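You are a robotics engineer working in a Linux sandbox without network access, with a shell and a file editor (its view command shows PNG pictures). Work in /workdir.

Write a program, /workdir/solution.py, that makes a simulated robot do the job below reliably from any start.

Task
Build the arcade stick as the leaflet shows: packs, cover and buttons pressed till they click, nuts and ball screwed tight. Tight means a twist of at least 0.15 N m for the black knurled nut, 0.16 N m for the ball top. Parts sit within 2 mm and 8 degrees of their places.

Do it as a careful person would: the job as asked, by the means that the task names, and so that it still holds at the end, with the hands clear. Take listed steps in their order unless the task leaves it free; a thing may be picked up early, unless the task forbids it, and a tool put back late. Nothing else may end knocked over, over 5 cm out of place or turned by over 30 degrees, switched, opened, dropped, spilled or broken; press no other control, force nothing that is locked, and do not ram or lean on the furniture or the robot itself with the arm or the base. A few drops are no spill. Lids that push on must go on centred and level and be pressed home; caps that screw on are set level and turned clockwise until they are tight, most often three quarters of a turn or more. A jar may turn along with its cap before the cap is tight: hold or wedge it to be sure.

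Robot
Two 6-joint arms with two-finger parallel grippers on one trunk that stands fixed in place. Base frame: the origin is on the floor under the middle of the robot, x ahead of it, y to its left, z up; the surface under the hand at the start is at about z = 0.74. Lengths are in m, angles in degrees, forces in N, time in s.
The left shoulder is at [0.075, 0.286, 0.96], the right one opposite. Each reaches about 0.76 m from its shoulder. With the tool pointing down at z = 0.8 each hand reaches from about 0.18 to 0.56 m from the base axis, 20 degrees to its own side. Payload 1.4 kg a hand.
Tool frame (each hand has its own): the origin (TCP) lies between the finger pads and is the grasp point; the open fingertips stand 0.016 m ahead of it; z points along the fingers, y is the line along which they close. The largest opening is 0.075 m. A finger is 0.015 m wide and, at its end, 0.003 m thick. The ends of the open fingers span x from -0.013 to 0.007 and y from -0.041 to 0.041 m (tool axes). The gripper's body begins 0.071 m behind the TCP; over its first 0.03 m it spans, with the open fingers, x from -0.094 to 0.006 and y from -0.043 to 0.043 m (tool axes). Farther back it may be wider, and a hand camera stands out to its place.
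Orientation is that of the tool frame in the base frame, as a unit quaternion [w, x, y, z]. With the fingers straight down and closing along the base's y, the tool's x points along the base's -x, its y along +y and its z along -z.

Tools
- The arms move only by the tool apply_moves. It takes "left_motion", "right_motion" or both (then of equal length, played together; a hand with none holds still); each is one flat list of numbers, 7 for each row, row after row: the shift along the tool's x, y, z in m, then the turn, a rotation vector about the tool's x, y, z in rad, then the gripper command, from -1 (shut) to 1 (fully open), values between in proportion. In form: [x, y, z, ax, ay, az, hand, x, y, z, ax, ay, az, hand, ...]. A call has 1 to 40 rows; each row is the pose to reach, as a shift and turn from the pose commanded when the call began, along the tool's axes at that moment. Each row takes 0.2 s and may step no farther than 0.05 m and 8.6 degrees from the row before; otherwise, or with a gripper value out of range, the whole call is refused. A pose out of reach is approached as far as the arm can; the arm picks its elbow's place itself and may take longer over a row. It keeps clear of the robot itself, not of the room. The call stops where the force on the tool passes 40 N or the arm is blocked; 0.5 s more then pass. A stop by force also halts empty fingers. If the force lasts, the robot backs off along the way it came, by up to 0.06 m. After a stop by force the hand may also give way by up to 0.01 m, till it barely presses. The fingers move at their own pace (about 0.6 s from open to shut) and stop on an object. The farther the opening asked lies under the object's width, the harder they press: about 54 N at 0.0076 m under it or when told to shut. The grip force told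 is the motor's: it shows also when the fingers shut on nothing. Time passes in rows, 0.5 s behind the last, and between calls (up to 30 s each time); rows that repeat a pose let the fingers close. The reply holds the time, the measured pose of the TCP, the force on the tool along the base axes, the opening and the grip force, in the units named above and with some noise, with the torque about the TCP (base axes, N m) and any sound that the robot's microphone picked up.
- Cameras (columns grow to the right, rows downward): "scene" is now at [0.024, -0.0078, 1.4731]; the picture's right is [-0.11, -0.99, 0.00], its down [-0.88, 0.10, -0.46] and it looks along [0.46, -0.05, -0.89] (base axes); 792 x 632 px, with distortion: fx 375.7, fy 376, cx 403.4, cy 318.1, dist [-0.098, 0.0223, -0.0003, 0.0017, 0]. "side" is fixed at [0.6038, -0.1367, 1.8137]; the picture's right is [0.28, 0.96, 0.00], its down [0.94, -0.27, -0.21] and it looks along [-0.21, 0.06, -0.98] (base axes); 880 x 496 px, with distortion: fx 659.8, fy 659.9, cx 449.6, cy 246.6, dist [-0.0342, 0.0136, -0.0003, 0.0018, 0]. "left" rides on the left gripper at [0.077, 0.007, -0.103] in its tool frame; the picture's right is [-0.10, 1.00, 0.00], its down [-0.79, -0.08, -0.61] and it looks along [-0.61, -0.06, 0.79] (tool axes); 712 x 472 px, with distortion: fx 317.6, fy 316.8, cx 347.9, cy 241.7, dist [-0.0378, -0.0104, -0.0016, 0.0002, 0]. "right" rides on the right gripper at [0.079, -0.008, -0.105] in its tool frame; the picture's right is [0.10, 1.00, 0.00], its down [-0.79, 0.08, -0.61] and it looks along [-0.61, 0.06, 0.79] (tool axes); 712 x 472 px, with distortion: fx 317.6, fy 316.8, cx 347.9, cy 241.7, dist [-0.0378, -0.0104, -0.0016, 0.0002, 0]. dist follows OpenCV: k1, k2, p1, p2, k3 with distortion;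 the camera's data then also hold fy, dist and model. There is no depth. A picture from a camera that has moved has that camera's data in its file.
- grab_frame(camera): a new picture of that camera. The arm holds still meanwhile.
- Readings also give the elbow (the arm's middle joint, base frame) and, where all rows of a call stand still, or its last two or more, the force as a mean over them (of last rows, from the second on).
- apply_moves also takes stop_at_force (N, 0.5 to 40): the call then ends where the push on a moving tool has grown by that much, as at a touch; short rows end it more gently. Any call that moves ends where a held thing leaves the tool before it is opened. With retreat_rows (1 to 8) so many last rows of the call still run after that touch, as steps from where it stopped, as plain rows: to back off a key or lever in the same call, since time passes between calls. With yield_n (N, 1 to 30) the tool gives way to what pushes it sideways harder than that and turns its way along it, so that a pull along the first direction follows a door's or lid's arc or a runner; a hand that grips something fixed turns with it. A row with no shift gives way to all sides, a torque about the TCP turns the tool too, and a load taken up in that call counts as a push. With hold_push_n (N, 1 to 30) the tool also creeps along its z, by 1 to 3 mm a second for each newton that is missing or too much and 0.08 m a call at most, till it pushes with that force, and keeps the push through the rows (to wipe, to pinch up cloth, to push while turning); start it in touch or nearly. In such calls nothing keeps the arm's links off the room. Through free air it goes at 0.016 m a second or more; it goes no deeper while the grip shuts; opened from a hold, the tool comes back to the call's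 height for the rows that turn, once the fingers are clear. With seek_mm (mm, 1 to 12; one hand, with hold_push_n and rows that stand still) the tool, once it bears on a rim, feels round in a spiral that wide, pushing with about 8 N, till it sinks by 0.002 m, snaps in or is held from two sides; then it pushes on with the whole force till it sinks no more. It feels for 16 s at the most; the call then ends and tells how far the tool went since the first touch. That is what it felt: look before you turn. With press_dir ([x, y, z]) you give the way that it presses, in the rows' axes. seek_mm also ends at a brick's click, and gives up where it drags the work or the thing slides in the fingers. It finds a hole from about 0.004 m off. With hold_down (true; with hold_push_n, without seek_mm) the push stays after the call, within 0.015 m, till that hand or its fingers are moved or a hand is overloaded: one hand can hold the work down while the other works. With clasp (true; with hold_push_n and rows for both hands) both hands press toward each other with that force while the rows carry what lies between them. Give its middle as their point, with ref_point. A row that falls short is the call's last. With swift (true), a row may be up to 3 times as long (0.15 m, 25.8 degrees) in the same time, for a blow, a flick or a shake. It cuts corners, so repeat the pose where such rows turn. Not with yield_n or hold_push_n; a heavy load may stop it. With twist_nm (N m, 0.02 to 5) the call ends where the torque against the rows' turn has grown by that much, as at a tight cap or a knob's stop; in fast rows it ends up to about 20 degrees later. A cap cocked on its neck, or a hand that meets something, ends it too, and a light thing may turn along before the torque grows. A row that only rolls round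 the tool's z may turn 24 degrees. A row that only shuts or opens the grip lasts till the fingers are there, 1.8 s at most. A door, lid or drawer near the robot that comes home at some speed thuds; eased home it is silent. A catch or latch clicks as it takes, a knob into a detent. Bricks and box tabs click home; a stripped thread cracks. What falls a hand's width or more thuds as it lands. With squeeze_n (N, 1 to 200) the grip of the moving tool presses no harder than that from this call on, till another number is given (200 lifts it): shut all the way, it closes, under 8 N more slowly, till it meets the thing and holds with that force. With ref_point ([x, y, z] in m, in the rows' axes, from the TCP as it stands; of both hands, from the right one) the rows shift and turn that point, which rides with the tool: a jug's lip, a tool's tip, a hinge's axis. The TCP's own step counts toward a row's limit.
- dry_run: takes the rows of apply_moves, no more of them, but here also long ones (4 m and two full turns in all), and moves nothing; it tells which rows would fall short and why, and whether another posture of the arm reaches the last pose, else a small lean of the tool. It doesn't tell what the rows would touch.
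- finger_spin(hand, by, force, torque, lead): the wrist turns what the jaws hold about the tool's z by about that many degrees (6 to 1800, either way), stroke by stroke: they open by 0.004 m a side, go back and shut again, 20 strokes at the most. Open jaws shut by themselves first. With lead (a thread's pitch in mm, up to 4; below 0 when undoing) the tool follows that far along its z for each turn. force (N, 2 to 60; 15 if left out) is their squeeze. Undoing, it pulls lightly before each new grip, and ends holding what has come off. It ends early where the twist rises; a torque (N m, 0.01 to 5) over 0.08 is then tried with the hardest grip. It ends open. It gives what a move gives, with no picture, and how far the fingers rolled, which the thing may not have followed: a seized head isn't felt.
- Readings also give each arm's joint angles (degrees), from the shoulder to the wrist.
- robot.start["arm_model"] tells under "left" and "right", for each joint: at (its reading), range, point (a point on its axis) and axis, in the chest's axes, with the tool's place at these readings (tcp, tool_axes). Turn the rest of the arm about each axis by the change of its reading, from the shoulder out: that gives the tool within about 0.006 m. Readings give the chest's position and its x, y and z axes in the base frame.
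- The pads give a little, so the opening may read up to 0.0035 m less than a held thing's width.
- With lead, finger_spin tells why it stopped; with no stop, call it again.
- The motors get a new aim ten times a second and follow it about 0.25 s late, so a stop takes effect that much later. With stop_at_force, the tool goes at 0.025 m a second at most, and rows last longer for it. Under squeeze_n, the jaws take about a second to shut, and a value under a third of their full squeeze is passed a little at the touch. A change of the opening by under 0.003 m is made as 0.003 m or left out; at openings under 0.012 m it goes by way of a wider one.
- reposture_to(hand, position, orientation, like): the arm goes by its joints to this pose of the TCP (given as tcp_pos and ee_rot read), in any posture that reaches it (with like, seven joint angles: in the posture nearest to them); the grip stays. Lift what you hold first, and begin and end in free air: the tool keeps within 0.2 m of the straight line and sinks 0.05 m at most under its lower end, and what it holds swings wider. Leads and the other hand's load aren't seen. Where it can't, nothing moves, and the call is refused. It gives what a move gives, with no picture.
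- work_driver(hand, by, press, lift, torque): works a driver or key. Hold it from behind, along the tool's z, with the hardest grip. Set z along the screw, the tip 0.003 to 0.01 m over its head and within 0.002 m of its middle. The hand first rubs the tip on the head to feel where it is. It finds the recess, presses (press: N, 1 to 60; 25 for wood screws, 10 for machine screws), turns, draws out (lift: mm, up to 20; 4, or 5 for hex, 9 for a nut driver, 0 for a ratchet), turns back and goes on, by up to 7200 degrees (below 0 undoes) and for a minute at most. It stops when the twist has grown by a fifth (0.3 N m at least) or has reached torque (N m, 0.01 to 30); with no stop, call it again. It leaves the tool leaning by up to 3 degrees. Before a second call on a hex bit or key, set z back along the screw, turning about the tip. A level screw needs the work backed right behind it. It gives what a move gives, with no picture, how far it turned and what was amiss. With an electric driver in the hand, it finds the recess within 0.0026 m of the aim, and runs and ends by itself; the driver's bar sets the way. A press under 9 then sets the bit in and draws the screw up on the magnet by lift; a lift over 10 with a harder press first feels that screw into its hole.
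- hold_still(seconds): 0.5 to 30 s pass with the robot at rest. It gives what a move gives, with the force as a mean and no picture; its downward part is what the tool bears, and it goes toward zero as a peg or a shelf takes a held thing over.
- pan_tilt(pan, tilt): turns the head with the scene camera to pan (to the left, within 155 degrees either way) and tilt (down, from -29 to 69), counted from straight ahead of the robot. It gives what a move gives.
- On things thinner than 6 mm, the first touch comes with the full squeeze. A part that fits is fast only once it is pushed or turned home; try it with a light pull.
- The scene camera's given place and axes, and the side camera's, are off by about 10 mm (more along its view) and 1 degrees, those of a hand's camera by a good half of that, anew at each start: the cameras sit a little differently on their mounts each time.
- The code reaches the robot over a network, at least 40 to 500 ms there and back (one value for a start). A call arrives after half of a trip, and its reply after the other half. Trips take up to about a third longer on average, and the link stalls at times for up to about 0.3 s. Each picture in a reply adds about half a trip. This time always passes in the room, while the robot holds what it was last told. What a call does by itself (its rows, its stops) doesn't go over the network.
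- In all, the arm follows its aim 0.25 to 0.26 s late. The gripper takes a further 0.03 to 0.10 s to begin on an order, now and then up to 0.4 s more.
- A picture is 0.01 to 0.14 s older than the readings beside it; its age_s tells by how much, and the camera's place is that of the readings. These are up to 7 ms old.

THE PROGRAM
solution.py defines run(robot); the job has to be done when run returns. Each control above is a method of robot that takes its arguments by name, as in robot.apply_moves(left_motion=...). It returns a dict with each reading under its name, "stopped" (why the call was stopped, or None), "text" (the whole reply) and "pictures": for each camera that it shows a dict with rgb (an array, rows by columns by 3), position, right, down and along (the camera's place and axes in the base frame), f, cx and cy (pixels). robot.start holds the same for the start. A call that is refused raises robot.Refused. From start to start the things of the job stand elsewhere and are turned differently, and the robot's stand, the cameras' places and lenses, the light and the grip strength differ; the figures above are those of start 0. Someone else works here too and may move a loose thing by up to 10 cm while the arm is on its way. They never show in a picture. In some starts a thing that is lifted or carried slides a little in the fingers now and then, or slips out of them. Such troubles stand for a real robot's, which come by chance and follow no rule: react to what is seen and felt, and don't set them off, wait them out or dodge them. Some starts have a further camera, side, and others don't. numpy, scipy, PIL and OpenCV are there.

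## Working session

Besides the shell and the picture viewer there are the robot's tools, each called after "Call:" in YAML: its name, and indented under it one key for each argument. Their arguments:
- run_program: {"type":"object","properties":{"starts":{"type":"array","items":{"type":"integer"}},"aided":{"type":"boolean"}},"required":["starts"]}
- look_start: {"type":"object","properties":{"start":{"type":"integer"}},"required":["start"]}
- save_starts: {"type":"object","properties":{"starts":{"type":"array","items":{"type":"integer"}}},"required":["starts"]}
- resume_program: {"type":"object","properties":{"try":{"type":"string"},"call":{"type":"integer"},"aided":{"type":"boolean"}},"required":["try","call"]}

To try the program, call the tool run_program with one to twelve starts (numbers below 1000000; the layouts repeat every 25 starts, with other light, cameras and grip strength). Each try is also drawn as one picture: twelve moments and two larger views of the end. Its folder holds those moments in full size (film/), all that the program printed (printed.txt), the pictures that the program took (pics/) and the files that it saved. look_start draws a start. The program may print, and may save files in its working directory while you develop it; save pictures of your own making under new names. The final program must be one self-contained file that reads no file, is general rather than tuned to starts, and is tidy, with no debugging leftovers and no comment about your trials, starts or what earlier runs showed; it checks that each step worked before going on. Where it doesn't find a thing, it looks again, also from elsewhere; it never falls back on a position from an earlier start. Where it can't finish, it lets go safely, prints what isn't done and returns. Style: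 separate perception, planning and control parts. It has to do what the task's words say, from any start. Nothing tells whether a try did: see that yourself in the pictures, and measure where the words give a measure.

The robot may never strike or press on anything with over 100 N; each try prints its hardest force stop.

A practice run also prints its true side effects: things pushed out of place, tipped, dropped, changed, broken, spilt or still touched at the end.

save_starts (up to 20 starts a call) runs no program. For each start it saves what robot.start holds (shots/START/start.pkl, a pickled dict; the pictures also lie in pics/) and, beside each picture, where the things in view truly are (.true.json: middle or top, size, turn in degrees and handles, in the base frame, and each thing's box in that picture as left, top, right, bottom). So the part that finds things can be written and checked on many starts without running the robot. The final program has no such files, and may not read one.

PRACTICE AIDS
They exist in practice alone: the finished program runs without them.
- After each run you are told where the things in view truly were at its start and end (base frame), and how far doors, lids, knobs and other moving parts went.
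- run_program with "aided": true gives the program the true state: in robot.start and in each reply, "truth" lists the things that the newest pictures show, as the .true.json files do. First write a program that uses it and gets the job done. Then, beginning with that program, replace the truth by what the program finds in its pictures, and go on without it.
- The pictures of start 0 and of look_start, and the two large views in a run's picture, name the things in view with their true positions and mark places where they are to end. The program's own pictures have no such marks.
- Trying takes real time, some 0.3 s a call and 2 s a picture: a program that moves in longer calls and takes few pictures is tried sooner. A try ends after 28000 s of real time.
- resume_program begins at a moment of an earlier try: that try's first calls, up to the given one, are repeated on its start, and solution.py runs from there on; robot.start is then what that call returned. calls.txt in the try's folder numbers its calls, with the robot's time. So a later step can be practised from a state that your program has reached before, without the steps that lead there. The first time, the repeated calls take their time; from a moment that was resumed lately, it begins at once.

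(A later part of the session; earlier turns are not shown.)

```bash
cd /workdir && wc -l src/* dev/*.py && cat src/l_job.py
```

```text
   139 src/a_geometry.py
    74 src/b_arm.py
   140 src/c_shapes.py
   219 src/d_things.py
   195 src/e_pictures.py
   128 src/f_calibration.py
   120 src/g_world.py
   313 src/h_parts.py
   346 src/i_planning.py
   305 src/j_control.py
   170 src/k_scout.py
   193 src/l_job.py
    28 dev/arm0.py
    31 dev/base0.py
     8 dev/build.py
    23 dev/cam0.py
    91 dev/caseba.py
    45 dev/core0.py
    47 dev/devhead.py
    15 dev/e1.py
    29 dev/e2.py
    36 dev/e3.py
    43 dev/e4.py
    37 dev/e5.py
    37 dev/e6.py
    98 dev/e7.py
    15 dev/e8.py
    15 dev/e9.py
    40 dev/fake.py
    75 dev/fingba.py
    32 dev/kin0.py
    53 dev/kinfit.py
    48 dev/lib.py
     5 dev/logonly.py
    19 dev/mont.py
     4 dev/t_all.py
     5 dev/t_ball.py
    16 dev/t_ball0.py
    30 dev/t_cal.py
    17 dev/t_col.py
    42 dev/t_dims.py
    19 dev/t_dry.py
    15 dev/t_dry2.py
    20 dev/t_dry3.py
    17 dev/t_dry4.py
    18 dev/t_find.py
    28 dev/t_fric.py
    10 dev/t_hyp.py
    15 dev/t_id.py
    16 dev/t_id2.py
    13 dev/t_over.py
    45 dev/t_plan.py
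    14 dev/t_reach.py
     8 dev/t_scenes.py
     9 dev/t_show.py
    13 dev/t_spots.py
    11 dev/t_targets.py
    12 dev/t_v.py
    13 dev/t_why.py
    12 dev/t_why2.py
     6 dev/t_zoom.py
  3640 total
# ======================================================================================================================
# The job: building
# ======================================================================================================================

ATTEMPTS = 8
NUDGES = np.array([(0, 0, 0), (0, 0, 0), (1, 0, 0), (-1, 0, 0), (0, 1, 0), (0, -1, 0)]) * 0.8 * MM
SEATED_WITHIN = 2.5 * MM


class Builder:
    def __init__(self, robot):
        self.robot, self.world = robot, World()
        self.crew = Crew(robot, self.world)
        self.scout = Scout(robot, self.world, self.crew)
        self.mounted = {}

    def route(self, part, step):
        return Route(self.world, self.crew.planners, part, step)

    # Getting a part into the hand -------------------------------------------------------------------------------------

    def take(self, part, route):
        """Hovers over the part and looks at it afresh till the grasp stands; gives the hand that took it, and the grasp."""
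        kind, grasp = part.kind, route.grasp()
        for _ in range(4):
            if grasp is None:
                break
            hand = self.crew.use(grasp.hand)
            say("take", kind.name, grasp.hand, "cost %.1f" % grasp.cost, "lean %.0f" % angle_between(axis_of(grasp.tool), -Z), "width", grasp.width, "skew", grasp.skew)  # dev
            hand.go(moved(grasp.tool, HOVER * Z), grasp.opening)
            if not self.scout.examine(hand.look(), part) or part.kind is not kind:
                raise Mishap(f"the {kind.name} is no longer where it was")
            planned, grasp = grasp, route.grasp(favoured=grasp)
            if grasp is not None and grasp.is_like(planned):
                hand.pick(part, grasp)
                return hand, grasp
        part.setbacks += 1
        raise Mishap(f"no hand can take the {kind.name}")

    def set_down(self, hand, route):
        choice = route.to_station(hand.name, inverse(hand.in_hand), hand.width)
        if not np.isfinite(choice.cost):
            choice = route.to_mat(hand.name, hand.spheres(hand.width + 2 * RELEASE_GAP))
        if not np.isfinite(choice.cost):
            raise Mishap(f"there is no room to set the {hand.part.kind.name} down")
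        say("set down", place_of(choice.tool) / MM, "cost %.1f" % choice.cost, "lean %.0f" % angle_between(axis_of(choice.tool), -Z), "tilt %.0f" % angle_between(axis_of(choice.tool @ hand.in_hand), Z))  # dev
        hand.go(moved(choice.tool, 0.025 * Z))
        hand.glide(moved(choice.tool, -3 * MM * Z), step=4 * MM)
        hand.let_go("loose", hand.load)
        hand.rise()

    def empty_hands(self):
        hand = self.crew.holder()
        if hand is not None:
            self.crew.use(hand.name)
            self.set_down(hand, self.route(hand.part, next(step for step in LEAFLET_STEPS if step.kind is hand.part.kind)))

    def fetch(self, step):
        """Gets a part for the step into a hand that can put it on its seat, if need be by way of the mat."""
        for _ in range(5):
            part = self.scout.locate(step.kind, self.world.case @ step.seat)
            route = self.route(part, step)
            hand, grasp = self.take(part, route)
            hand.check_hold()
            if not grasp.skew and (step.kind is not BALL or self.scout.show(hand)):
                held = hand.name, inverse(hand.in_hand), hand.width
                cost = route.to_seat(*held).cost
                if cost < REGRASP_COST or cost < route.to_station(*held).cost:
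                    return hand, route
            self.set_down(hand, route)
        raise Mishap(f"the {step.kind.name} could not be turned the right way")

    # Putting it on its seat -------------------------------------------------------------------------------------------

    def hover(self, hand, route, step):
        """Brings the part over its seat and sees how it sits in the fingers; gives the pose that it is to come down to."""
        for _ in range(3):
            choice = route.to_seat(hand.name, inverse(hand.in_hand), hand.width)
            if not np.isfinite(choice.cost):
                break
            frame = moved(choice.tool @ hand.in_hand, -step.let_go * Z)
            say("hover", "cost %.1f" % choice.cost, "lean %.0f" % angle_between(axis_of(choice.tool), -Z))  # dev
            hand.go(moved(frame, (step.entry + 0.016) * Z) @ inverse(hand.in_hand))
            if hand.check_hold():
                return frame
        raise Mishap(f"the {step.kind.name} has slid in the fingers")

    def insert(self, hand, step, frame):
        """Lowers the held part into its seat; tells whether it went in."""
        fastening, heights, clicks = step.fastening, step.stages(), hand.arm.clicks
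        for top, bottom in zip(heights, heights[1:]):
            hand.lower(frame, top, bottom)
            stuck = offset_of(hand.load, frame)[2] > max(bottom, step.let_go) + 3.5 * MM
            say("lowered", "to %.1f" % (bottom / MM), offset_of(hand.load, frame) / PU, hand.arm.reply[hand.name + "_wrist_force"])  # dev
            if stuck and not (fastening and fastening.while_held):
                return False
        if isinstance(fastening, Thread):
            hand.wind(hand.planner.first_stroke(hand.part, moved(frame, step.let_go * Z), hand.in_hand, hand.width + 2 * RELEASE_GAP))
            return hand.is_held_down()
        if isinstance(fastening, Snap):
            hand.part.is_fast = hand.arm.clicks > clicks or fastening.while_held and hand.push(fastening.force)
            return hand.part.is_fast or not fastening.while_held
        return True

    def mount(self, step):
        hand, route = self.fetch(step)
        for nudge in NUDGES:
            frame = self.hover(hand, route, step)
            if self.insert(hand, step, moved(frame, nudge)):
                self.mounted[step], hand.part.turned = hand.part, 0.0
                hand.let_go("mounted", self.world.case @ step.seat)
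                hand.rise(HOVER + step.entry / 2)
                return
            hand.rise(step.entry + 0.016 - offset_of(hand.load, frame)[2])
        raise Mishap(f"the {step.kind.name} did not go in")

    # Making it fast ---------------------------------------------------------------------------------------------------

    def press(self, part, step):
        """Presses on the part with the shut fingertips till it clicks."""
        hand, tool = self.crew.best(lambda hand: hand.planner.pressing_pose(part, hand.arm.joints), f"press the {part.kind.name}")
        say("press", hand.name, "lean %.0f" % angle_between(axis_of(tool), -Z))  # dev
        hand.go(moved(tool, (step.let_go + 9 * MM) * Z), 0, settle=True)
        hand.glide(moved(tool, (step.let_go - 9 * MM) * Z), step=4 * MM)
        part.is_fast = hand.push(step.fastening.force)
        hand.rise()

    def screw(self, part, thread):
        """Turns the part down its thread, stroke by stroke, till the twist has risen and stays up."""
        hand, tools = self.crew.best(lambda hand: hand.planner.best_stroke(part, thread), f"turn the {part.kind.name}")
        opening, twists = thread.width * MM + 2 * STROKE_GAP, []
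        say("screw", hand.name, "sweep", STROKE_STEP * (len(tools) - 1), "lean %.0f" % angle_between(axis_of(tools[0]), -Z))  # dev
        hand.go(moved(tools[0], 0.045 * Z), opening)
        hand.look()
        hand.glide(tools[0], settle=True)
        while not part.is_fast and part.turned < 2 * thread.length:
            twists.append(hand.stroke(tools, thread))
            part.turned += STROKE_STEP * (len(tools) - 1)
            part.is_fast = part.turned > thread.length + 200 and min(twists[-2:]) > np.median(twists[:5]) + thread.tight
            watch(hand, part)  # dev
        hand.grip(opening)
        hand.rise(0.045)

    def is_seated(self, part):
        """Looks whether the part lies on its seat, and from elsewhere if that is not plain."""
        eyes = []
        for _ in range(2):
            picture = self.scout.view(place_of(part.frame), slant=45, avoid=eyes, but=part)
            eyes.append(picture.eye)
            if height_on_seat(picture, part) < SEATED_WITHIN:
                return True
        return False

    def carry_out(self, step):
        """Does one step of the leaflet, or what is left of it after a mishap."""
        self.empty_hands()
        if step not in self.mounted:
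            self.mount(step)
        part = self.mounted[step]
        if isinstance(step.fastening, Thread):
            self.screw(part, step.fastening)
        for _ in range(3):
            if isinstance(step.fastening, Snap) and not part.is_fast:
                self.press(part, step)
        if not (isinstance(step.fastening, Snap) and part.is_fast or self.is_seated(part)):
            part.state, part.is_fast = "loose", False
            del self.mounted[step]
            raise Mishap(f"the {part.kind.name} is not on its seat")

    def persist(self, action, *arguments):
        """Takes an action up again after each mishap; tells whether it got done."""
        for _ in range(ATTEMPTS):
            try:
                action(*arguments)
                return True
            except (Mishap, self.robot.Refused) as mishap:
                print(f"mishap: {mishap}")
                say("MISHAP", mishap)  # dev
                self.crew.recover()
        return False

    def build(self):
        steps = list(LEAFLET_STEPS)
        if self.persist(self.scout.survey):
            while steps and self.persist(self.carry_out, steps[0]):
                steps.pop(0)
        self.persist(self.empty_hands)
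        self.persist(self.crew.park)
        print("not done: " + ", ".join(step.kind.name for step in steps) if steps else "The arcade stick is built.")


def run(robot):
    Builder(robot).build()
```

```bash
cd /workdir && cat src/j_control.py
```

```text
# ======================================================================================================================
# Control
# ======================================================================================================================

STIFFNESS = np.array([80, 80, 80, 10, 10, 10]) * DEG
FRICTION = np.array([0.27, 0.9, 0.58, 0.66, 0.58, 0.38])
SAG = np.array([0.0, 0.15, 0.08, 0.06, 0.0, 0.02])
BACKLASH = 0.14
ROW_SHIFT, ROW_TURN, SWIFT_TURN, ROWS_PER_CALL = 0.048, 8.4, 20.0, 40
SHAKE = np.array([1, -1, 1, 1, 1, 1]) * FRICTION
FULL_SQUEEZE, MOST_PUSH = 200, 31
FREE_AIR = 0.93


def shaken(postures, first, last):
    """Aims that swing round the postures by some times the joints' friction, so that the joints don't stick."""
    swings = np.linspace(first, last, len(postures)) * (-1) ** np.arange(len(postures))
    return postures - SAG + swings[:, None] * SHAKE


def settling(posture):
    """Aims that bring the joints to rest right on a posture."""
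    return [*shaken(np.tile(posture, (10, 1)), 1.9, 0.7), posture - SAG]


class Mishap(Exception):
    """Something did not go as planned, and the step has to be taken up again."""


class Arm:
    """Drives one arm by its joints. They are soft and they stick, so where they are differs from their aim."""

    def __init__(self, robot, hand):
        self.robot, self.hand = robot, hand
        self.read(robot.start)
        self.aim, self.opening_aim, self.travel = self.joints, FULL_OPENING, np.zeros(6)
        self.aim_known, self.clicks = False, 0

    def read(self, reply):
        """Takes the joint angles, and makes them finer by the tool's pose, which is told with more digits."""
        rough = np.delete(reply[f"{self.hand}_joint angles"], 2)
        rotation = Rotation.from_quat(np.roll(reply[f"{self.hand}_ee_rot"], -1)).as_matrix()
        miss = offset_of(pose(rotation, reply[f"{self.hand}_tcp_pos"]), chain(self.hand, rough)[0])
        weights = np.repeat([1 / 3e-5, 1 / 6e-4], 3)
        slopes = np.vstack([jacobian(self.hand, rough) * DEG * weights[:, None], np.eye(6) / 0.03])
        self.joints = rough + np.linalg.lstsq(slopes, np.r_[miss * weights, np.zeros(6)], rcond=None)[0]
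        self.opening, self.reply = reply[f"{self.hand}_gripper_width"], reply

    def rows(self, aims, openings, most_turn):
        """The aims with their openings, in steps that are short enough for a row."""
        rows = [np.r_[self.aim, self.opening_aim]]
        for aim, opening in zip(aims, openings):
            for count in itertools.count(1):
                steps = np.linspace(rows[-1][:6], aim, count + 1)
                tools = chain(self.hand, steps)[0]
                shifts, turns = gap(tools[:-1], tools[1:])
                if shifts.max() < ROW_SHIFT and turns.max() < most_turn:
                    break
            rows += [np.r_[step, np.clip(opening, 0, FULL_OPENING)] for step in steps[1:]]
        return np.array(rows[1:])

    def play(self, aims, opening=None, **options):
        """Goes through the aims with one opening, or with one for each; tells whether it got to the end."""
        if not np.isfinite(aims).all():
            raise Mishap(f"a pose is out of the {self.hand} arm's reach")
        openings = np.broadcast_to(self.opening_aim if opening is None else opening, len(aims))
        rows = self.rows(aims, openings, SWIFT_TURN if options.get("swift") else ROW_TURN)
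        for chunk in np.split(rows, range(ROWS_PER_CALL, len(rows), ROWS_PER_CALL)):
            steps = untwist(inverse(chain(self.hand, self.aim)[0]) @ chain(self.hand, chunk[:, :6])[0])
            motion, joints = np.c_[steps, 2 * chunk[:, 6] / FULL_OPENING - 1].ravel().tolist(), self.joints
            self.read(self.robot.apply_moves(**{f"{self.hand}_motion": motion}, **options))
            note("play", hand=self.hand, aims=chunk, joints=self.joints, options=options, text=self.reply["text"], stopped=self.reply["stopped"])  # dev
            self.aim, self.opening_aim = chunk[-1, :6], chunk[-1, 6]
            self.clicks += any(line.startswith("heard") and ("snap" in line or "click" in line)
                               for line in self.reply["text"].splitlines())
            if self.reply["stopped"] or "out of reach" in self.reply["text"]:
                self.aim, self.aim_known = self.joints, False
                return False
            for aim in chunk[:, :6]:
                joints, before = np.clip(joints, aim - FRICTION, aim + FRICTION), joints
                self.travel = np.clip(self.travel + (joints - before) / BACKLASH, -1, 1)
        return True

    def follow(self, aims, opening=None, **options):
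        if not self.play(aims, opening, **options):
            raise Mishap(f"the {self.hand} arm was stopped: {self.reply['stopped'] or 'out of reach'}")

    def find_aim(self):
        """Aims at where the arm is, by a command that does not build on the last one."""
        posture = np.clip(self.joints, JOINT_LIMITS[:, 0] + 1, JOINT_LIMITS[:, 1] - 1)
        tool = chain(self.hand, posture)[0]
        quaternion = np.roll(Rotation.from_matrix(tool[:3, :3]).as_quat(), 1)
        self.read(self.robot.reposture_to(hand=self.hand, position=place_of(tool).tolist(), orientation=quaternion.tolist(),
                                          like=np.insert(posture, 2, 0).tolist()))
        note("find_aim", hand=self.hand, aims=posture[None], joints=self.joints, text=self.reply["text"], stopped=self.reply["stopped"])  # dev
        self.aim, self.aim_known = posture, True

    def lead(self, postures):
        """The aims that pull the joints through the postures against their friction."""
        steps = np.diff(np.vstack([self.joints, postures]), axis=0)
        heading, aims = np.zeros(6), []
        for posture, step in zip(postures, steps):
            heading = np.clip(heading + step / 0.3, -1, 1)
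            aims.append(posture - SAG + FRICTION * heading)
        return np.array(aims)

    def bearing(self, posture, force):
        """The aim at which the tool, held up at `posture`, pushes down with a force."""
        return posture - force * jacobian(self.hand, posture)[2] / STIFFNESS


class Hand:
    """An arm with its camera and its calibration: it moves the fingers to where they truly are to be."""

    def __init__(self, robot, name, world):
        self.robot, self.name, self.world = robot, name, world
        self.arm = Arm(robot, name)
        picture, tool = Picture(robot.start["pictures"][name]), chain(name, self.arm.joints)[0]
        self.calibration = Calibration(name, inverse(tool) @ picture.told)
        self.calibration.add_fingers(picture, fit_fingers(picture, tool, self.arm.opening))
        self.planner = Planner(world, self.calibration)
        self.correction = np.eye(4)
        self.part, self.in_hand, self.width = None, np.eye(4), 0.0

    @property
    def tool(self):
        return self.correction @ self.calibration.tool(self.arm.joints, self.arm.travel)

    @property
    def load(self):
        """The pose of the held part."""
        return self.tool @ self.in_hand

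    def joints_at(self, tools):
        return self.calibration.joints(inverse(self.correction) @ tools) - self.calibration.terms[12:18] * self.arm.travel

    def spheres(self, opening=0.0):
        spheres = hand_spheres(max(self.arm.opening, opening))
        if self.part is None:
            return spheres
        load = part_spheres(self.part.kind)
        return np.vstack([spheres, np.c_[carry(self.in_hand, load[:, :3]), load[:, 3]]])

    def hulls(self):
        return [carry(self.tool, hull) for hull in hand_hulls(self.arm.opening)]

    def look(self):
        """A picture with its camera's true pose. What it shows of the case also improves the calibration."""
        arm, calibration, world = self.arm, self.calibration, self.world
        picture = Picture(self.robot.grab_frame(camera=self.name)["pictures"][self.name])
        self.correction = np.eye(4)
        picture.camera = self.tool @ calibration.mount()
        picture.free = picture.without(self.hulls(), 3)
        if self.part is not None:
            self.part.frame = self.load
        free = picture.without(world.hulls(unchecked=False), 4)
        fit = fit_case(picture, free, world.case) if len(calibration.sightings) > 2 else None
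        if fit is None and len(calibration.sightings) < 6:
            fit = fit_case(picture, free, search_case(picture, free, world.case, 0.06, range(-6, 7, 3), (-0.015, 0, 0.015)))
        predicted = picture.camera  # dev
        if fit is not None:
            camera, covariance = camera_from_case(picture, fit, world.case)
            calibration.add_camera(arm.joints, arm.travel, camera, covariance)
            expected = self.tool @ calibration.mount()
            picture.camera = nudged(expected, POSE_NOISE @ np.linalg.solve(POSE_NOISE + covariance, offset_of(camera, expected)))
            self.correction = picture.camera @ inverse(expected)
        picture.tool = self.tool
        note("look", picture=picture, hand=self.name, joints=arm.joints, travel=arm.travel, predicted=predicted, opening=arm.opening, seen=fit and (camera, covariance, fit.support, fit.count))  # dev
        return picture

    # Moves ------------------------------------------------------------------------------------------------------------

    def go_by_joints(self, goal, opening=None, settle=False):
        """A free move, over whatever lies between; it pauses at the corners so as not to cut them."""
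        if not np.isfinite(goal).all():
            raise Mishap(f"a pose is out of the {self.name} arm's reach")
        if not self.arm.aim_known:
            self.arm.find_aim()
        self.correction = np.eye(4)
        self.world.raised_hands.pop(self.name, None)
        corners = self.planner.path(self.arm.joints, goal, self.spheres(opening or 0), self.part)
        self.arm.follow([*np.repeat(corners, 2, 0), *(settling(goal) if settle else [])], opening, swift=self.part is None)

    def go(self, tool, opening=None, settle=False):
        self.go_by_joints(self.calibration.joints(tool), opening, settle)

    def is_parked(self):
        return abs(self.arm.joints - PARKED).max() < 5

    def park(self):
        if not self.is_parked():
            self.go_by_joints(PARKED)

    def glide(self, *goals, opening=None, step=7 * MM, settle=False):
        """A slow move in straight lines."""
        tools = [self.tool]
        for goal in goals:
            distance, angle = gap(tools[-1], goal)
            count = int(max(distance / step, angle / 5)) + 1
            tools += list(between(tools[-1], goal, np.arange(1, count + 1) / count))
        postures = self.joints_at(np.array(tools[1:]))
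        aims = self.arm.lead(postures)
        self.arm.follow([*aims[:-1], *settling(postures[-1])] if settle else aims, opening)

    def rising(self, height):
        lifts = np.linspace(0, height, int(height / 0.012) + 2)[1:]
        return self.arm.lead(np.array([self.planner.raised(self.arm.joints, lift) for lift in lifts]))

    def rise(self, height=HOVER):
        self.arm.follow(self.rising(height))

    def grip(self, opening, **options):
        self.arm.play([self.arm.aim], opening, **options)

    # Handling a part --------------------------------------------------------------------------------------------------

    def pick(self, part, grasp):
        """Comes down from over a part, shuts on it, and lifts it."""
        for goals in ([moved(grasp.tool, 0.8 * HOVER * Z), grasp.tool], [grasp.tool], [grasp.tool]):
            self.glide(*goals, opening=grasp.opening, settle=True)
            miss = offset_of(self.tool, grasp.tool)
            say("at grasp", miss / PU)  # dev
            if abs(miss[2]) < 1.5 * MM and norm(miss[:2]) < 2.5 * MM:
                break
        in_hand = inverse(grasp.tool) @ about(place_of(part.frame), turn(Z, grasp.skew)) @ part.frame
        in_hand = moved(in_hand, (carry(inverse(self.tool), place_of(part.frame)) - place_of(in_hand)) * [1, 0, 1])
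        self.grip(0, squeeze_n=FULL_SQUEEZE)
        say("gripped", self.arm.opening, self.arm.reply[self.name + "_grasp_force"], grasp.width)  # dev
        self.in_hand, self.width, part.views = in_hand, grasp.width, []
        if not self.has_width():
            self.grip(grasp.opening)
            raise Mishap(f"the fingers missed the {part.kind.name}")
        self.part, part.state = part, "held"
        self.rise()

    def has_width(self):
        return -4.5 * MM < self.arm.opening - self.width < 2.5 * MM

    def check_hold(self):
        """Looks at how the part sits between the fingers; tells whether that is much as it was thought to."""
        if not self.has_width():
            raise Mishap(f"the {self.part.kind.name} has left the fingers")
        before, self.in_hand = self.in_hand, fit_held(self.look(), self.part.kind, self.in_hand)
        distance, angle = gap(before, self.in_hand)
        return distance < 3 * MM and angle < 5

    def let_go(self, state, frame):
        part, self.part = self.part, None
        part.state, part.frame = state, frame
        self.grip(self.width + 2 * RELEASE_GAP)

    def lower(self, frame, top, bottom):
        """Shakes the held part down from one height over `frame` to another, so that it finds its way in."""
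        postures = self.joints_at(moved(frame, np.outer(np.linspace(top, bottom, 16), Z)) @ inverse(self.in_hand))
        self.arm.follow([postures[0], *shaken(np.vstack([postures[:1]] * 4 + [postures]), 1.6, 1.6),
                         postures[-1] + 0.5 * FRICTION * np.sign(postures[-1] - postures[0])])

    def push(self, least):
        """Pushes down harder and harder till something clicks, and eases off; tells whether it clicked."""
        arm, touch, clicks = self.arm, self.arm.joints, self.arm.clicks
        start = self.tool  # dev
        for force in [*np.arange(least, MOST_PUSH - 2, 5), MOST_PUSH]:
            through = arm.play(np.linspace(arm.aim, arm.bearing(touch, force), 4)[1:])
            say("push", force, offset_of(self.tool, start) / PU, arm.reply[self.name + "_wrist_force"])  # dev
            if arm.clicks > clicks or not through:
                break
        arm.play(np.linspace(arm.aim, (touch + arm.joints) / 2, 5)[1:])
        return arm.clicks > clicks

    def is_held_down(self):
        """Tries with a light pull whether the held part is fast."""
        start, height = self.arm.joints, self.tool[2, 3]
        self.arm.play(self.rising(10 * MM))
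        fast = self.tool[2, 3] - height < 5.5 * MM
        say("pull", (self.tool[2, 3] - height) / MM, self.arm.reply[self.name + "_wrist_force"])  # dev
        if fast:
            self.arm.play(np.linspace(self.arm.aim, start, 3)[1:])
        return fast

    def wind(self, tools):
        """Turns the held part through the poses under a light push."""
        self.arm.play([self.arm.bearing(aim, 3) for aim in self.arm.lead(self.joints_at(tools))])

    def stroke(self, tools, thread):
        """Goes back through the poses with the fingers open, shuts them, and turns; gives the twist at the end."""
        arm, opening = self.arm, thread.width * MM + 2 * STROKE_GAP
        postures = self.joints_at(tools[np.linspace(0, len(tools) - 1, len(tools) // 4 + 2).round().astype(int)])
        back = postures[::-1] if norm(arm.joints - postures[-1]) < norm(arm.joints - postures[0]) else postures[:1]
        aims = arm.lead(np.vstack([back, postures[[0, 0]], postures]))
        arm.follow([arm.aim, *aims], [opening] * (len(back) + 3) + [0] * len(postures), swift=True, squeeze_n=thread.squeeze)
        lag, sweep = arm.aim - arm.joints, postures[-1] - postures[-2]
        say("stroke", "lag", lag, "work %.2f" % (STIFFNESS * lag @ sweep / gap(*chain(self.name, postures[-2:])[0])[1]), arm.reply[self.name + "_ft_torque"], arm.reply[self.name + "_wrist_force"], arm.opening, offset_of(self.tool, tools[-1])[:3] / MM)  # dev
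        return STIFFNESS * lag @ sweep / gap(*chain(self.name, postures[-2:])[0])[1]

    def recover(self):
        """Gets clear after a mishap. A part that is no longer between the fingers will have to be looked for."""
        if self.part is not None:
            self.grip(0, squeeze_n=FULL_SQUEEZE)
            if not self.has_width():
                self.part.frame = self.load
                self.world.lose(self.part)
                self.part = None
        if self.part is None:
            self.grip(self.arm.opening + 2 * RELEASE_GAP)
        self.arm.play(self.rising(np.clip(FREE_AIR - self.tool[2, 3], 0, 0.045)))
```

```bash
cd /workdir && cat src/i_planning.py
```

```text
# ======================================================================================================================
# Planning
# ======================================================================================================================

HOVER = 0.035
FINGER_GAP, RELEASE_GAP = 5 * MM, 2.5 * MM
AMPLE_ROOM = 0.02
REGRASP_COST = 6.0
STROKE_STEP, STROKE_GAP = 5.0, 7 * MM
PARKED = np.array([-40, 10, 90, 80, 90, -15.0])
TRUNK_PROBES = np.array([sphere for sphere in hand_spheres(0.06) if sphere[2] < -0.03 or sphere[2] > 0.012])


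def room_for(frames, spheres, obstacles):
    """For each pose of a set of spheres: the least room beyond each obstacle's margin, and to anything but surfaces."""
    centres, radii = carry(frames, spheres[:, :3]).reshape(-1, 3), np.tile(spheres[:, 3], len(frames))
    owners = np.repeat(np.arange(len(frames)), len(spheres))
    room, elbow_room = np.full((2, len(frames)), AMPLE_ROOM)
    if not len(frames):
        return room, elbow_room
    low, high = centres - radii[:, None], centres + radii[:, None]
    lowest, highest = low.min(0), high.max(0)
    for obstacle in obstacles:
        start, end = obstacle.low - obstacle.margin - AMPLE_ROOM, obstacle.high + obstacle.margin + AMPLE_ROOM
        if (lowest > end).any() or (highest < start).any():
            continue
        near = np.flatnonzero(low[:, 2] < end[2])
        near = near[((low[near] < end) & (high[near] > start)).all(1)]
        left = obstacle.shape.distance(carry(obstacle.inward, centres[near])) - radii[near] - obstacle.margin
        np.minimum.at(room, owners[near], left)
        if not obstacle.is_surface:
            np.minimum.at(elbow_room, owners[near], left)
    return room, elbow_room


def strain(joints):
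    """A cost that grows toward the joints' ends and toward a stretched arm, and is infinite beyond them."""
    margins = np.minimum(joints - JOINT_LIMITS[:, 0], JOINT_LIMITS[:, 1] - joints)
    margins[..., 2] -= 22
    cost = (np.clip(1 - margins / 20, 0, None) ** 2).sum(-1)
    return np.where(margins.min(-1) > 3, cost, np.inf)


def part_spheres(kind):
    corners = kind.shape.corners
    corners = corners[::3] if kind.is_round else np.vstack([corners, kind.shape.edges["point"][::4]])
    return np.c_[corners, np.full(len(corners), 1 * MM)]


@dataclass
class Choice:
    """A pose, or a run of poses, for a hand."""
    hand: str
    tool: np.ndarray
    cost: float


@dataclass
class Grasp(Choice):
    width: float
    opening: float
    skew: float

    def is_like(self, other):
        distance, angle = gap(self.tool, other.tool)
        return self.hand == other.hand and distance < 0.012 and angle < 17


def cost_of(choice):
    return choice.cost


class Planner:
    """Chooses poses and paths for one hand."""

    def __init__(self, world, calibration):
        self.world, self.calibration, self.hand = world, calibration, calibration.hand
        self.trunk = [Obstacle(CHEST, np.eye(4), 15 * MM), Obstacle(SHOULDER, pose(place=shoulder_of(self.hand)), 14 * MM)]

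    def trunk_room(self, joints):
        return room_for(chain(self.hand, joints)[0], TRUNK_PROBES, self.trunk)[0]

    def reach_costs(self, tools):
        joints = self.calibration.joints(tools, exact=False)
        costs = strain(joints)
        near = np.flatnonzero(np.isfinite(costs) & (place_of(tools @ shift(z=-0.1))[:, 0] < 0.32))
        room = self.trunk_room(joints[near])
        costs[near] += np.where(room > 0, np.clip(1 - room / 0.01, 0, None) ** 2, np.inf)
        return costs

    def pose_costs(self, tools, opening, obstacles, hover=HOVER):
        """What it costs to come down to each pose from above with the fingers that far apart."""
        costs = np.where(axis_of(tools)[:, 2] < -0.45, 0.0, np.inf)
        for lift in (0, hover):
            alive = np.flatnonzero(np.isfinite(costs))
            costs[alive] += self.reach_costs(moved(tools[alive], lift * Z)) / 2
        spheres = hand_spheres(opening)
        for lift, chosen in ((0, spheres[[0, 3, -1]]), (0, spheres), (hover / 2, spheres), (hover, spheres)):
            alive = np.flatnonzero(np.isfinite(costs))
            room, elbow_room = room_for(moved(tools[alive], lift * Z), chosen, obstacles)
            crowding = 3 * np.clip(1 - elbow_room / 0.008, 0, None) ** 2 * (chosen is spheres) / (1 + 2 * (lift > 0))
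            costs[alive] += np.where(room > 0, crowding, np.inf)
        return costs + (angle_between(axis_of(tools), -Z) / 35) ** 2 + 4 * axis_of(tools, 1)[:, 2] ** 2

    def grasp_costs(self, kind, frame, obstacles, grasps=None, widths=None, finger_gap=FINGER_GAP, stroke=0):
        """For each grasp of a part at this pose: the cost and the tool's pose at the best spin.

        The hand is to be able to turn the part clockwise from there by `stroke` spins.
        """
        grasps, widths = (kind.grasps, kind.widths) if grasps is None else (grasps, widths)
        tools = (frame @ kind.spins)[:, None] @ grasps
        costs = np.empty(tools.shape[:2])
        for width in np.unique(widths):
            chosen = widths == width
            costs[:, chosen] = self.pose_costs(tools[:, chosen].reshape(-1, 4, 4), width + 2 * finger_gap,
                                               obstacles).reshape(len(tools), -1)
        costs = np.mean([np.roll(costs, spins, 0) for spins in range(stroke + 1)], 0)
        best, columns = costs.argmin(0), np.arange(len(grasps))
        return costs[best, columns], tools[best, columns]

    def raised(self, joints, lift):
        """The posture that much higher: straight up where that is in reach, else tipped back at the shoulder."""
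        tool = chain(self.hand, joints)[0]
        higher = solve_joints(self.hand, moved(tool, lift * Z))
        if strain(higher) < strain(joints) + 0.5:
            return higher
        return joints - np.eye(6)[1] * lift / max(0.2, norm((place_of(tool) - shoulder_of(self.hand))[:2])) / DEG

    def path(self, start, goal, spheres, but=None):
        """Joint postures from one to another, over whatever lies between."""
        obstacles, best = self.world.obstacles(self.hand, but), None
        for lift in (0, 0.02, 0.04, 0.06, 0.09, 0.12, 0.16, 0.2):
            first, last = self.raised(start, lift), self.raised(goal, lift)
            count = int(abs(last - first).max() / 1.5) + 2
            postures = np.linspace(first, last, count)
            room = np.minimum(room_for(self.calibration.tool(postures), spheres, obstacles)[0], self.trunk_room(postures) + 0.01)
            wanted = np.minimum(0.015, np.minimum(room[0] + 0.002 * np.arange(count), room[-1] + 0.002 * np.arange(count)[::-1]))
            shortfall = (np.maximum(wanted, 0.004) - 0.001 - room).max()
            if best is None or shortfall < best[0]:
                best = shortfall, lift, first, last
            if shortfall <= 0:
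                break
        _, lift, first, last = best
        return [first, last, goal] if lift else [goal]

    def practice_views(self, joints, count):
        """Postures that differ widely and all show the case, in a handy order."""
        yaw, pitch, lean, side, distance = grid(np.arange(0, 360, 20), range(-20, 51, 14), (-22, 0, 22), (-0.08, 0, 0.08), (0.2, 0.26)).T
        attitudes, eye = tool_pose(np.zeros(3), yaw, pitch) @ turn(X, lean), place_of(self.calibration.mount())
        sights = eye + np.outer(distance, [-np.sin(17 * DEG), 0, np.cos(17 * DEG)])
        targets = carry(self.world.case, np.outer(side, Y) - 0.01 * X)
        tools = moved(attitudes, targets - (attitudes[:, :3, :3] @ sights[..., None])[..., 0])
        postures = self.calibration.joints(tools, exact=False)
        usable = (self.reach_costs(tools) < 0.5) & (angle_between(place_of(tools @ pose(place=eye)) - targets, Z) < 42)
        spheres = hand_spheres(FULL_OPENING) + [0, 0, 0, 0.02]
        postures = postures[usable][room_for(tools[usable], spheres, self.world.obstacles(self.hand))[0] > 0.015]
        scaled = postures / [20, 25, 25, 30, 15, 60]
        chosen = [norm(scaled - scaled.mean(0)).argmin()]
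        while len(chosen) < count:
            chosen.append(norm(scaled[:, None] - scaled[chosen]).min(1).argmax())
        tour = [joints]
        while chosen:
            tour.append(postures[chosen.pop(int(abs(postures[chosen] - tour[-1]).max(1).argmin()))])
        return tour[1:]

    def cheapest_with_room(self, tools, costs, joints, spheres, room, but=None):
        """The poses in reach that leave this much room, cheapest first, and their costs with the way there."""
        costs = costs + self.reach_costs(tools)
        costs += np.nan_to_num(abs(self.calibration.joints(tools, exact=False) - joints).max(1)) / 120
        order = np.argsort(costs)[:min(400, np.isfinite(costs).sum())]
        order = order[room_for(tools[order], spheres, self.world.obstacles(self.hand, but))[0] > room]
        return tools[order], costs[order]

    def viewpoint(self, target, joints, distance, slant, toward=Z, avoid=(), but=None):
        """A pose from which the hand's camera sees a point at a slant to `toward`, and not as the eyes in `avoid` did."""
        yaw, pitch, ahead, scale = grid(np.arange(0, 360, 15), np.arange(-22.5, 76, 7.5), (9, 17, 25), (1, 1.25, 1.6)).T
        attitudes, eye = tool_pose(np.zeros(3), yaw, pitch), place_of(self.calibration.mount())
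        sights = eye + (distance * scale)[:, None] * np.c_[-np.sin(ahead * DEG), 0 * ahead, np.cos(ahead * DEG)]
        tools = moved(attitudes, target - (attitudes[:, :3, :3] @ sights[..., None])[..., 0])
        backs = place_of(tools @ pose(place=eye)) - target
        costs = ((angle_between(backs, toward) - slant) / 15) ** 2 + 3 * (scale - 1) + abs(ahead - 17) / 40
        for other in avoid:
            costs += 6 * np.exp(-(angle_between(backs, other - target) / 35) ** 2)
        tools, costs = self.cheapest_with_room(tools, costs, joints, hand_spheres(FULL_OPENING), 0.012, but)
        if not len(tools):
            return Choice(self.hand, None, np.inf)
        lines = target + (place_of(tools @ pose(place=eye))[:, None] - target) * np.linspace(0.08, 0.9, 14)[:, None]
        room = room_for(pose(place=lines.reshape(-1, 3)), np.zeros((1, 4)), self.world.obstacles(self.hand, but))[0]
        costs += 8 * np.clip(1 - room.reshape(-1, 14).min(1) / 0.008, 0, 2)
        return Choice(self.hand, tools[costs.argmin()], costs.min())

    def showing_pose(self, in_hand, joints, spheres):
        """A pose, low in front of the robot, in which the underside of a held part faces the other arm."""
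        side = SIDES[self.hand]
        x, z, yaw, pitch, roll = grid((0.3, 0.36), (0.87, 0.9), range(0, 360, 15), range(15, 91, 15), range(-90, 181, 45)).T
        tools = tool_pose(np.c_[x, np.full(len(x), 0.03 * side), z], yaw, pitch) @ turn(Z, roll)
        costs = (angle_between(-axis_of(tools @ in_hand), [0, -side, -0.25]) / 15) ** 2 + z / 0.05
        costs[axis_of(tools)[:, 1] * side > 0.1] = np.inf
        tools, costs = self.cheapest_with_room(tools, costs, joints, spheres, 0.015)
        return Choice(self.hand, tools[costs.argmin()], costs.min()) if len(tools) else Choice(self.hand, None, np.inf)

    def pressing_pose(self, part, joints):
        """A pose in which the shut fingertips touch the middle of a part's top."""
        top = place_of(part.frame) + part.kind.shape.corners[:, 2].max() * Z
        tools = tool_pose(top, *grid(np.arange(0, 360, 15), np.arange(-45, 46, 7.5)).T) @ shift(0, 0, -FINGERTIP)
        costs = self.pose_costs(moved(tools, 4 * MM * Z), 0, self.world.obstacles(self.hand, part), 0.02)
        costs += (angle_between(axis_of(tools), -Z) / 20) ** 2
        costs += np.nan_to_num(abs(self.calibration.joints(tools, exact=False) - joints).max(1)) / 60
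        return Choice(self.hand, tools[costs.argmin()], costs.min())

    def turning_costs(self, tools, opening, part):
        room = room_for(tools, hand_spheres(opening), self.world.obstacles(self.hand, part))[0]
        return np.where(room > -1 * MM, self.reach_costs(tools), np.inf)

    def first_stroke(self, part, frame, in_hand, opening):
        """The poses through which a part that is at `frame` can be turned clockwise in the grasp that brought it."""
        tools = frame @ turn(Z, -np.arange(0, 220, STROKE_STEP)) @ inverse(in_hand)
        return tools[:max(2, np.argmin(np.r_[np.isfinite(self.turning_costs(tools, opening, part)), False]))]

    def best_stroke(self, part, thread):
        """The poses of the longest clockwise sweep of the fingers round a mounted part."""
        best, point = Choice(self.hand, None, np.inf), place_of(part.frame) + thread.height * MM * Z
        for lean in (0, 7.5, -7.5, 15, -15, 22.5, -22.5, 30, -30, 37.5):
            tools = pose(place=point) @ turn(Z, -np.arange(0, 720, STROKE_STEP)) @ pinch(thread.bite, 180 - lean)
            costs = self.turning_costs(tools, thread.width * MM + 2 * STROKE_GAP, part) + self.reach_costs(moved(tools, 0.025 * Z))
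            edges = np.flatnonzero(np.diff(np.r_[False, np.isfinite(costs), False])).reshape(-1, 2)
            for start, end in edges[np.diff(edges)[:, 0] > 5]:
                cost = 1000 / (STROKE_STEP * (end - start - 1)) + costs[start:end].mean() / 2 + abs(lean) / 15
                best = min(best, Choice(self.hand, tools[start:end], cost), key=cost_of)
        return best


class Route:
    """How a part gets to its seat: at once, or by being set down on the mat and taken again in another grasp."""

    def __init__(self, world, planners, part, step):
        self.world, self.planners, self.part, self.kind, self.step = world, planners, part, part.kind, step
        self.seat_costs, self.stations, self.tables, self.values = {}, None, {}, None

    def obstacles(self, hand):
        return self.world.obstacles(hand, self.part)

    def at_seat(self, hand, grasps=None, widths=None):
        stroke = 3 if isinstance(self.step.fastening, Thread) else 0
        costs, tools = map(np.array, zip(*[
            self.planners[hand].grasp_costs(self.kind, self.world.case @ arrival, self.obstacles(hand), grasps, widths,
                                            RELEASE_GAP, stroke) for arrival in self.step.arrivals()]))
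        costs = 1.5 * costs + np.array(self.step.tilts)[:, None] / 3
        best, columns = costs.argmin(0), np.arange(costs.shape[1])
        return costs[best, columns], tools[best, columns]

    def free_spots(self):
        """Roomy places on the mat, within easy reach of either hand or of both."""
        half = self.kind.shape.corners.max(0)[:2].min()
        spots = grid(*(np.arange(low + half + 0.012, high - half - 0.011, 0.012) for low, high in MAT_AREA.T), [0.0])
        spots = carry(self.world.case, spots) * [1, 1, 0] + (MAT_TOP + 0.004) * Z
        upright = [obstacle for obstacle in self.world.obstacles(but=self.part) if obstacle.shape not in (MAT, TABLE)]
        room = np.min([obstacle.shape.distance(carry(obstacle.inward, spots)) for obstacle in upright], 0) - half
        base = np.where(room > 0.012, 3 * np.clip(1 - room / 0.05, 0, None) ** 2, np.inf)
        base += norm(spots - place_of(self.part.frame)) + norm(spots - place_of(self.world.case @ self.step.seat))
        reach = [((norm((spots - shoulder_of(hand))[:, :2]) - 0.4) / 0.08) ** 2 for hand in SIDES]
        chosen = []
        for costs in (sum(reach), *reach, sum(reach), *reach):
            costs = costs + base + sum(np.where(norm(spots - spot) < 0.06, np.inf, 0) for spot in chosen)
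            if np.isfinite(costs.min()):
                chosen.append(spots[costs.argmin()])
        return chosen

    def find_stations(self):
        """Resting poses on the mat, each with what is left to do from there."""
        kind, frames, risks = self.kind, [], []
        overturned = angle_between(axis_of(self.part.frame), Z) > 15
        for spot, (index, rest) in itertools.product(self.free_spots(), enumerate(kind.rests)):
            up = axis_of(rest)[2]
            if index == 0 or overturned and up > -0.99:
                yaws = [0] if index == 0 and kind.is_round else np.arange(0, kind.period if index == 0 else 360, 30)
                frames += [self.world.resting(kind, turn(Z, yaw) @ rest, spot) for yaw in yaws]
                risks += [1.5 * bool(index)] * len(yaws)
        frames, risks = np.reshape(frames, (-1, 4, 4)), np.array(risks)
        fits = room_for(frames, part_spheres(kind), self.world.obstacles(but=self.part))[1] > 0.005
        fits &= room_for(moved(frames, 0.01 * Z), part_spheres(kind), self.world.obstacles(but=self.part))[0] > 0.005
        self.stations, risks = frames[fits], risks[fits]
        self.tables = {hand: np.reshape([planner.grasp_costs(kind, frame, self.obstacles(hand))[0] for frame in self.stations],
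                                        (-1, len(kind.grasps))) for hand, planner in self.planners.items()}
        self.values = np.full(len(self.stations), np.inf)
        for _ in range(4):
            self.values = REGRASP_COST + risks + np.min([(table + kind.costs + self.costs_to_go(hand)).min(1)
                                                         for hand, table in self.tables.items()], 0)

    def costs_to_go(self, hand):
        if hand not in self.seat_costs:
            self.seat_costs[hand] = self.at_seat(hand)[0]
        if self.stations is None or not len(self.stations):
            return self.seat_costs[hand]
        return np.minimum(self.seat_costs[hand], (self.tables[hand] + self.values[:, None]).min(0))

    def grasp(self, favoured=None):
        """The best first grasp, or None. Where none fits, the fingers open less, or shut askew and so turn the part."""
        for finger_gap, skews in ((FINGER_GAP, [0]), (RELEASE_GAP, [0]), *((FINGER_GAP, [-skew, skew]) for skew in (15, 30, 45, 60))):
            picks = [(hand, skew, *planner.grasp_costs(self.kind, about(place_of(self.part.frame), turn(Z, skew)) @ self.part.frame,
                                                       self.world.obstacles(hand, None if skew else self.part), finger_gap=finger_gap))
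                     for hand, planner in self.planners.items() for skew in skews]
            picks = [pick for pick in picks if np.isfinite(pick[2]).any()]
            while picks:
                best = min((self.best_of(*pick, finger_gap, favoured) for pick in picks), key=cost_of)
                if best.cost < REGRASP_COST + 1 or self.stations is not None:
                    if np.isfinite(best.cost):
                        return best
                    break
                self.find_stations()
        return None

    def best_of(self, hand, skew, costs, tools, finger_gap, favoured):
        """Of one hand's grasps, the one with the cheapest way on; those like the favoured one are cheaper."""
        costs = costs + self.kind.costs + self.costs_to_go(hand)
        if favoured is not None:
            costs = costs + (1.5 if hand != favoured.hand else np.minimum(gap(tools, favoured.tool)[1] / 20, 1))
        best = costs.argmin()
        width = self.kind.widths[best]
        return Grasp(hand, tools[best], costs[best], width, width + 2 * finger_gap, skew)

    def to_seat(self, hand, grasp, width):
        (cost,), (tool,) = self.at_seat(hand, grasp[None], np.array([width]))
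        return Choice(hand, tool, cost)

    def to_station(self, hand, grasp, width):
        if self.stations is None:
            self.find_stations()
        best = Choice(hand, None, np.inf)
        for frame, value in sorted(zip(self.stations, np.minimum(self.values, 100)), key=lambda item: item[1]):
            if value < best.cost:
                (cost,), (tool,) = self.planners[hand].grasp_costs(self.kind, moved(frame, 1.5 * MM * Z), self.obstacles(hand),
                                                                   grasp[None], np.array([width]), RELEASE_GAP)
                best = min(best, Choice(hand, tool, cost + value), key=cost_of)
        return best

    def to_mat(self, hand, spheres):
        """A pose low over the mat in which to let go of the part, however it is held."""
        attitudes = tool_pose(np.zeros(3), *grid(np.arange(0, 360, 30), np.arange(-30, 46, 15)).T)
        depths = (spheres[:, 3] - carry(attitudes, spheres[:, :3])[..., 2]).max(1) + 2 * MM
        tools = products(pose(place=np.array(self.free_spots()) * [1, 1, 0] + MAT_TOP * Z), moved(attitudes, np.outer(depths, Z)))
        costs = self.planners[hand].reach_costs(tools) + angle_between(axis_of(tools), -Z) / 30
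        costs[room_for(tools, spheres, self.obstacles(hand))[0] < 0] = np.inf
        return Choice(hand, tools[costs.argmin()], costs.min())
```

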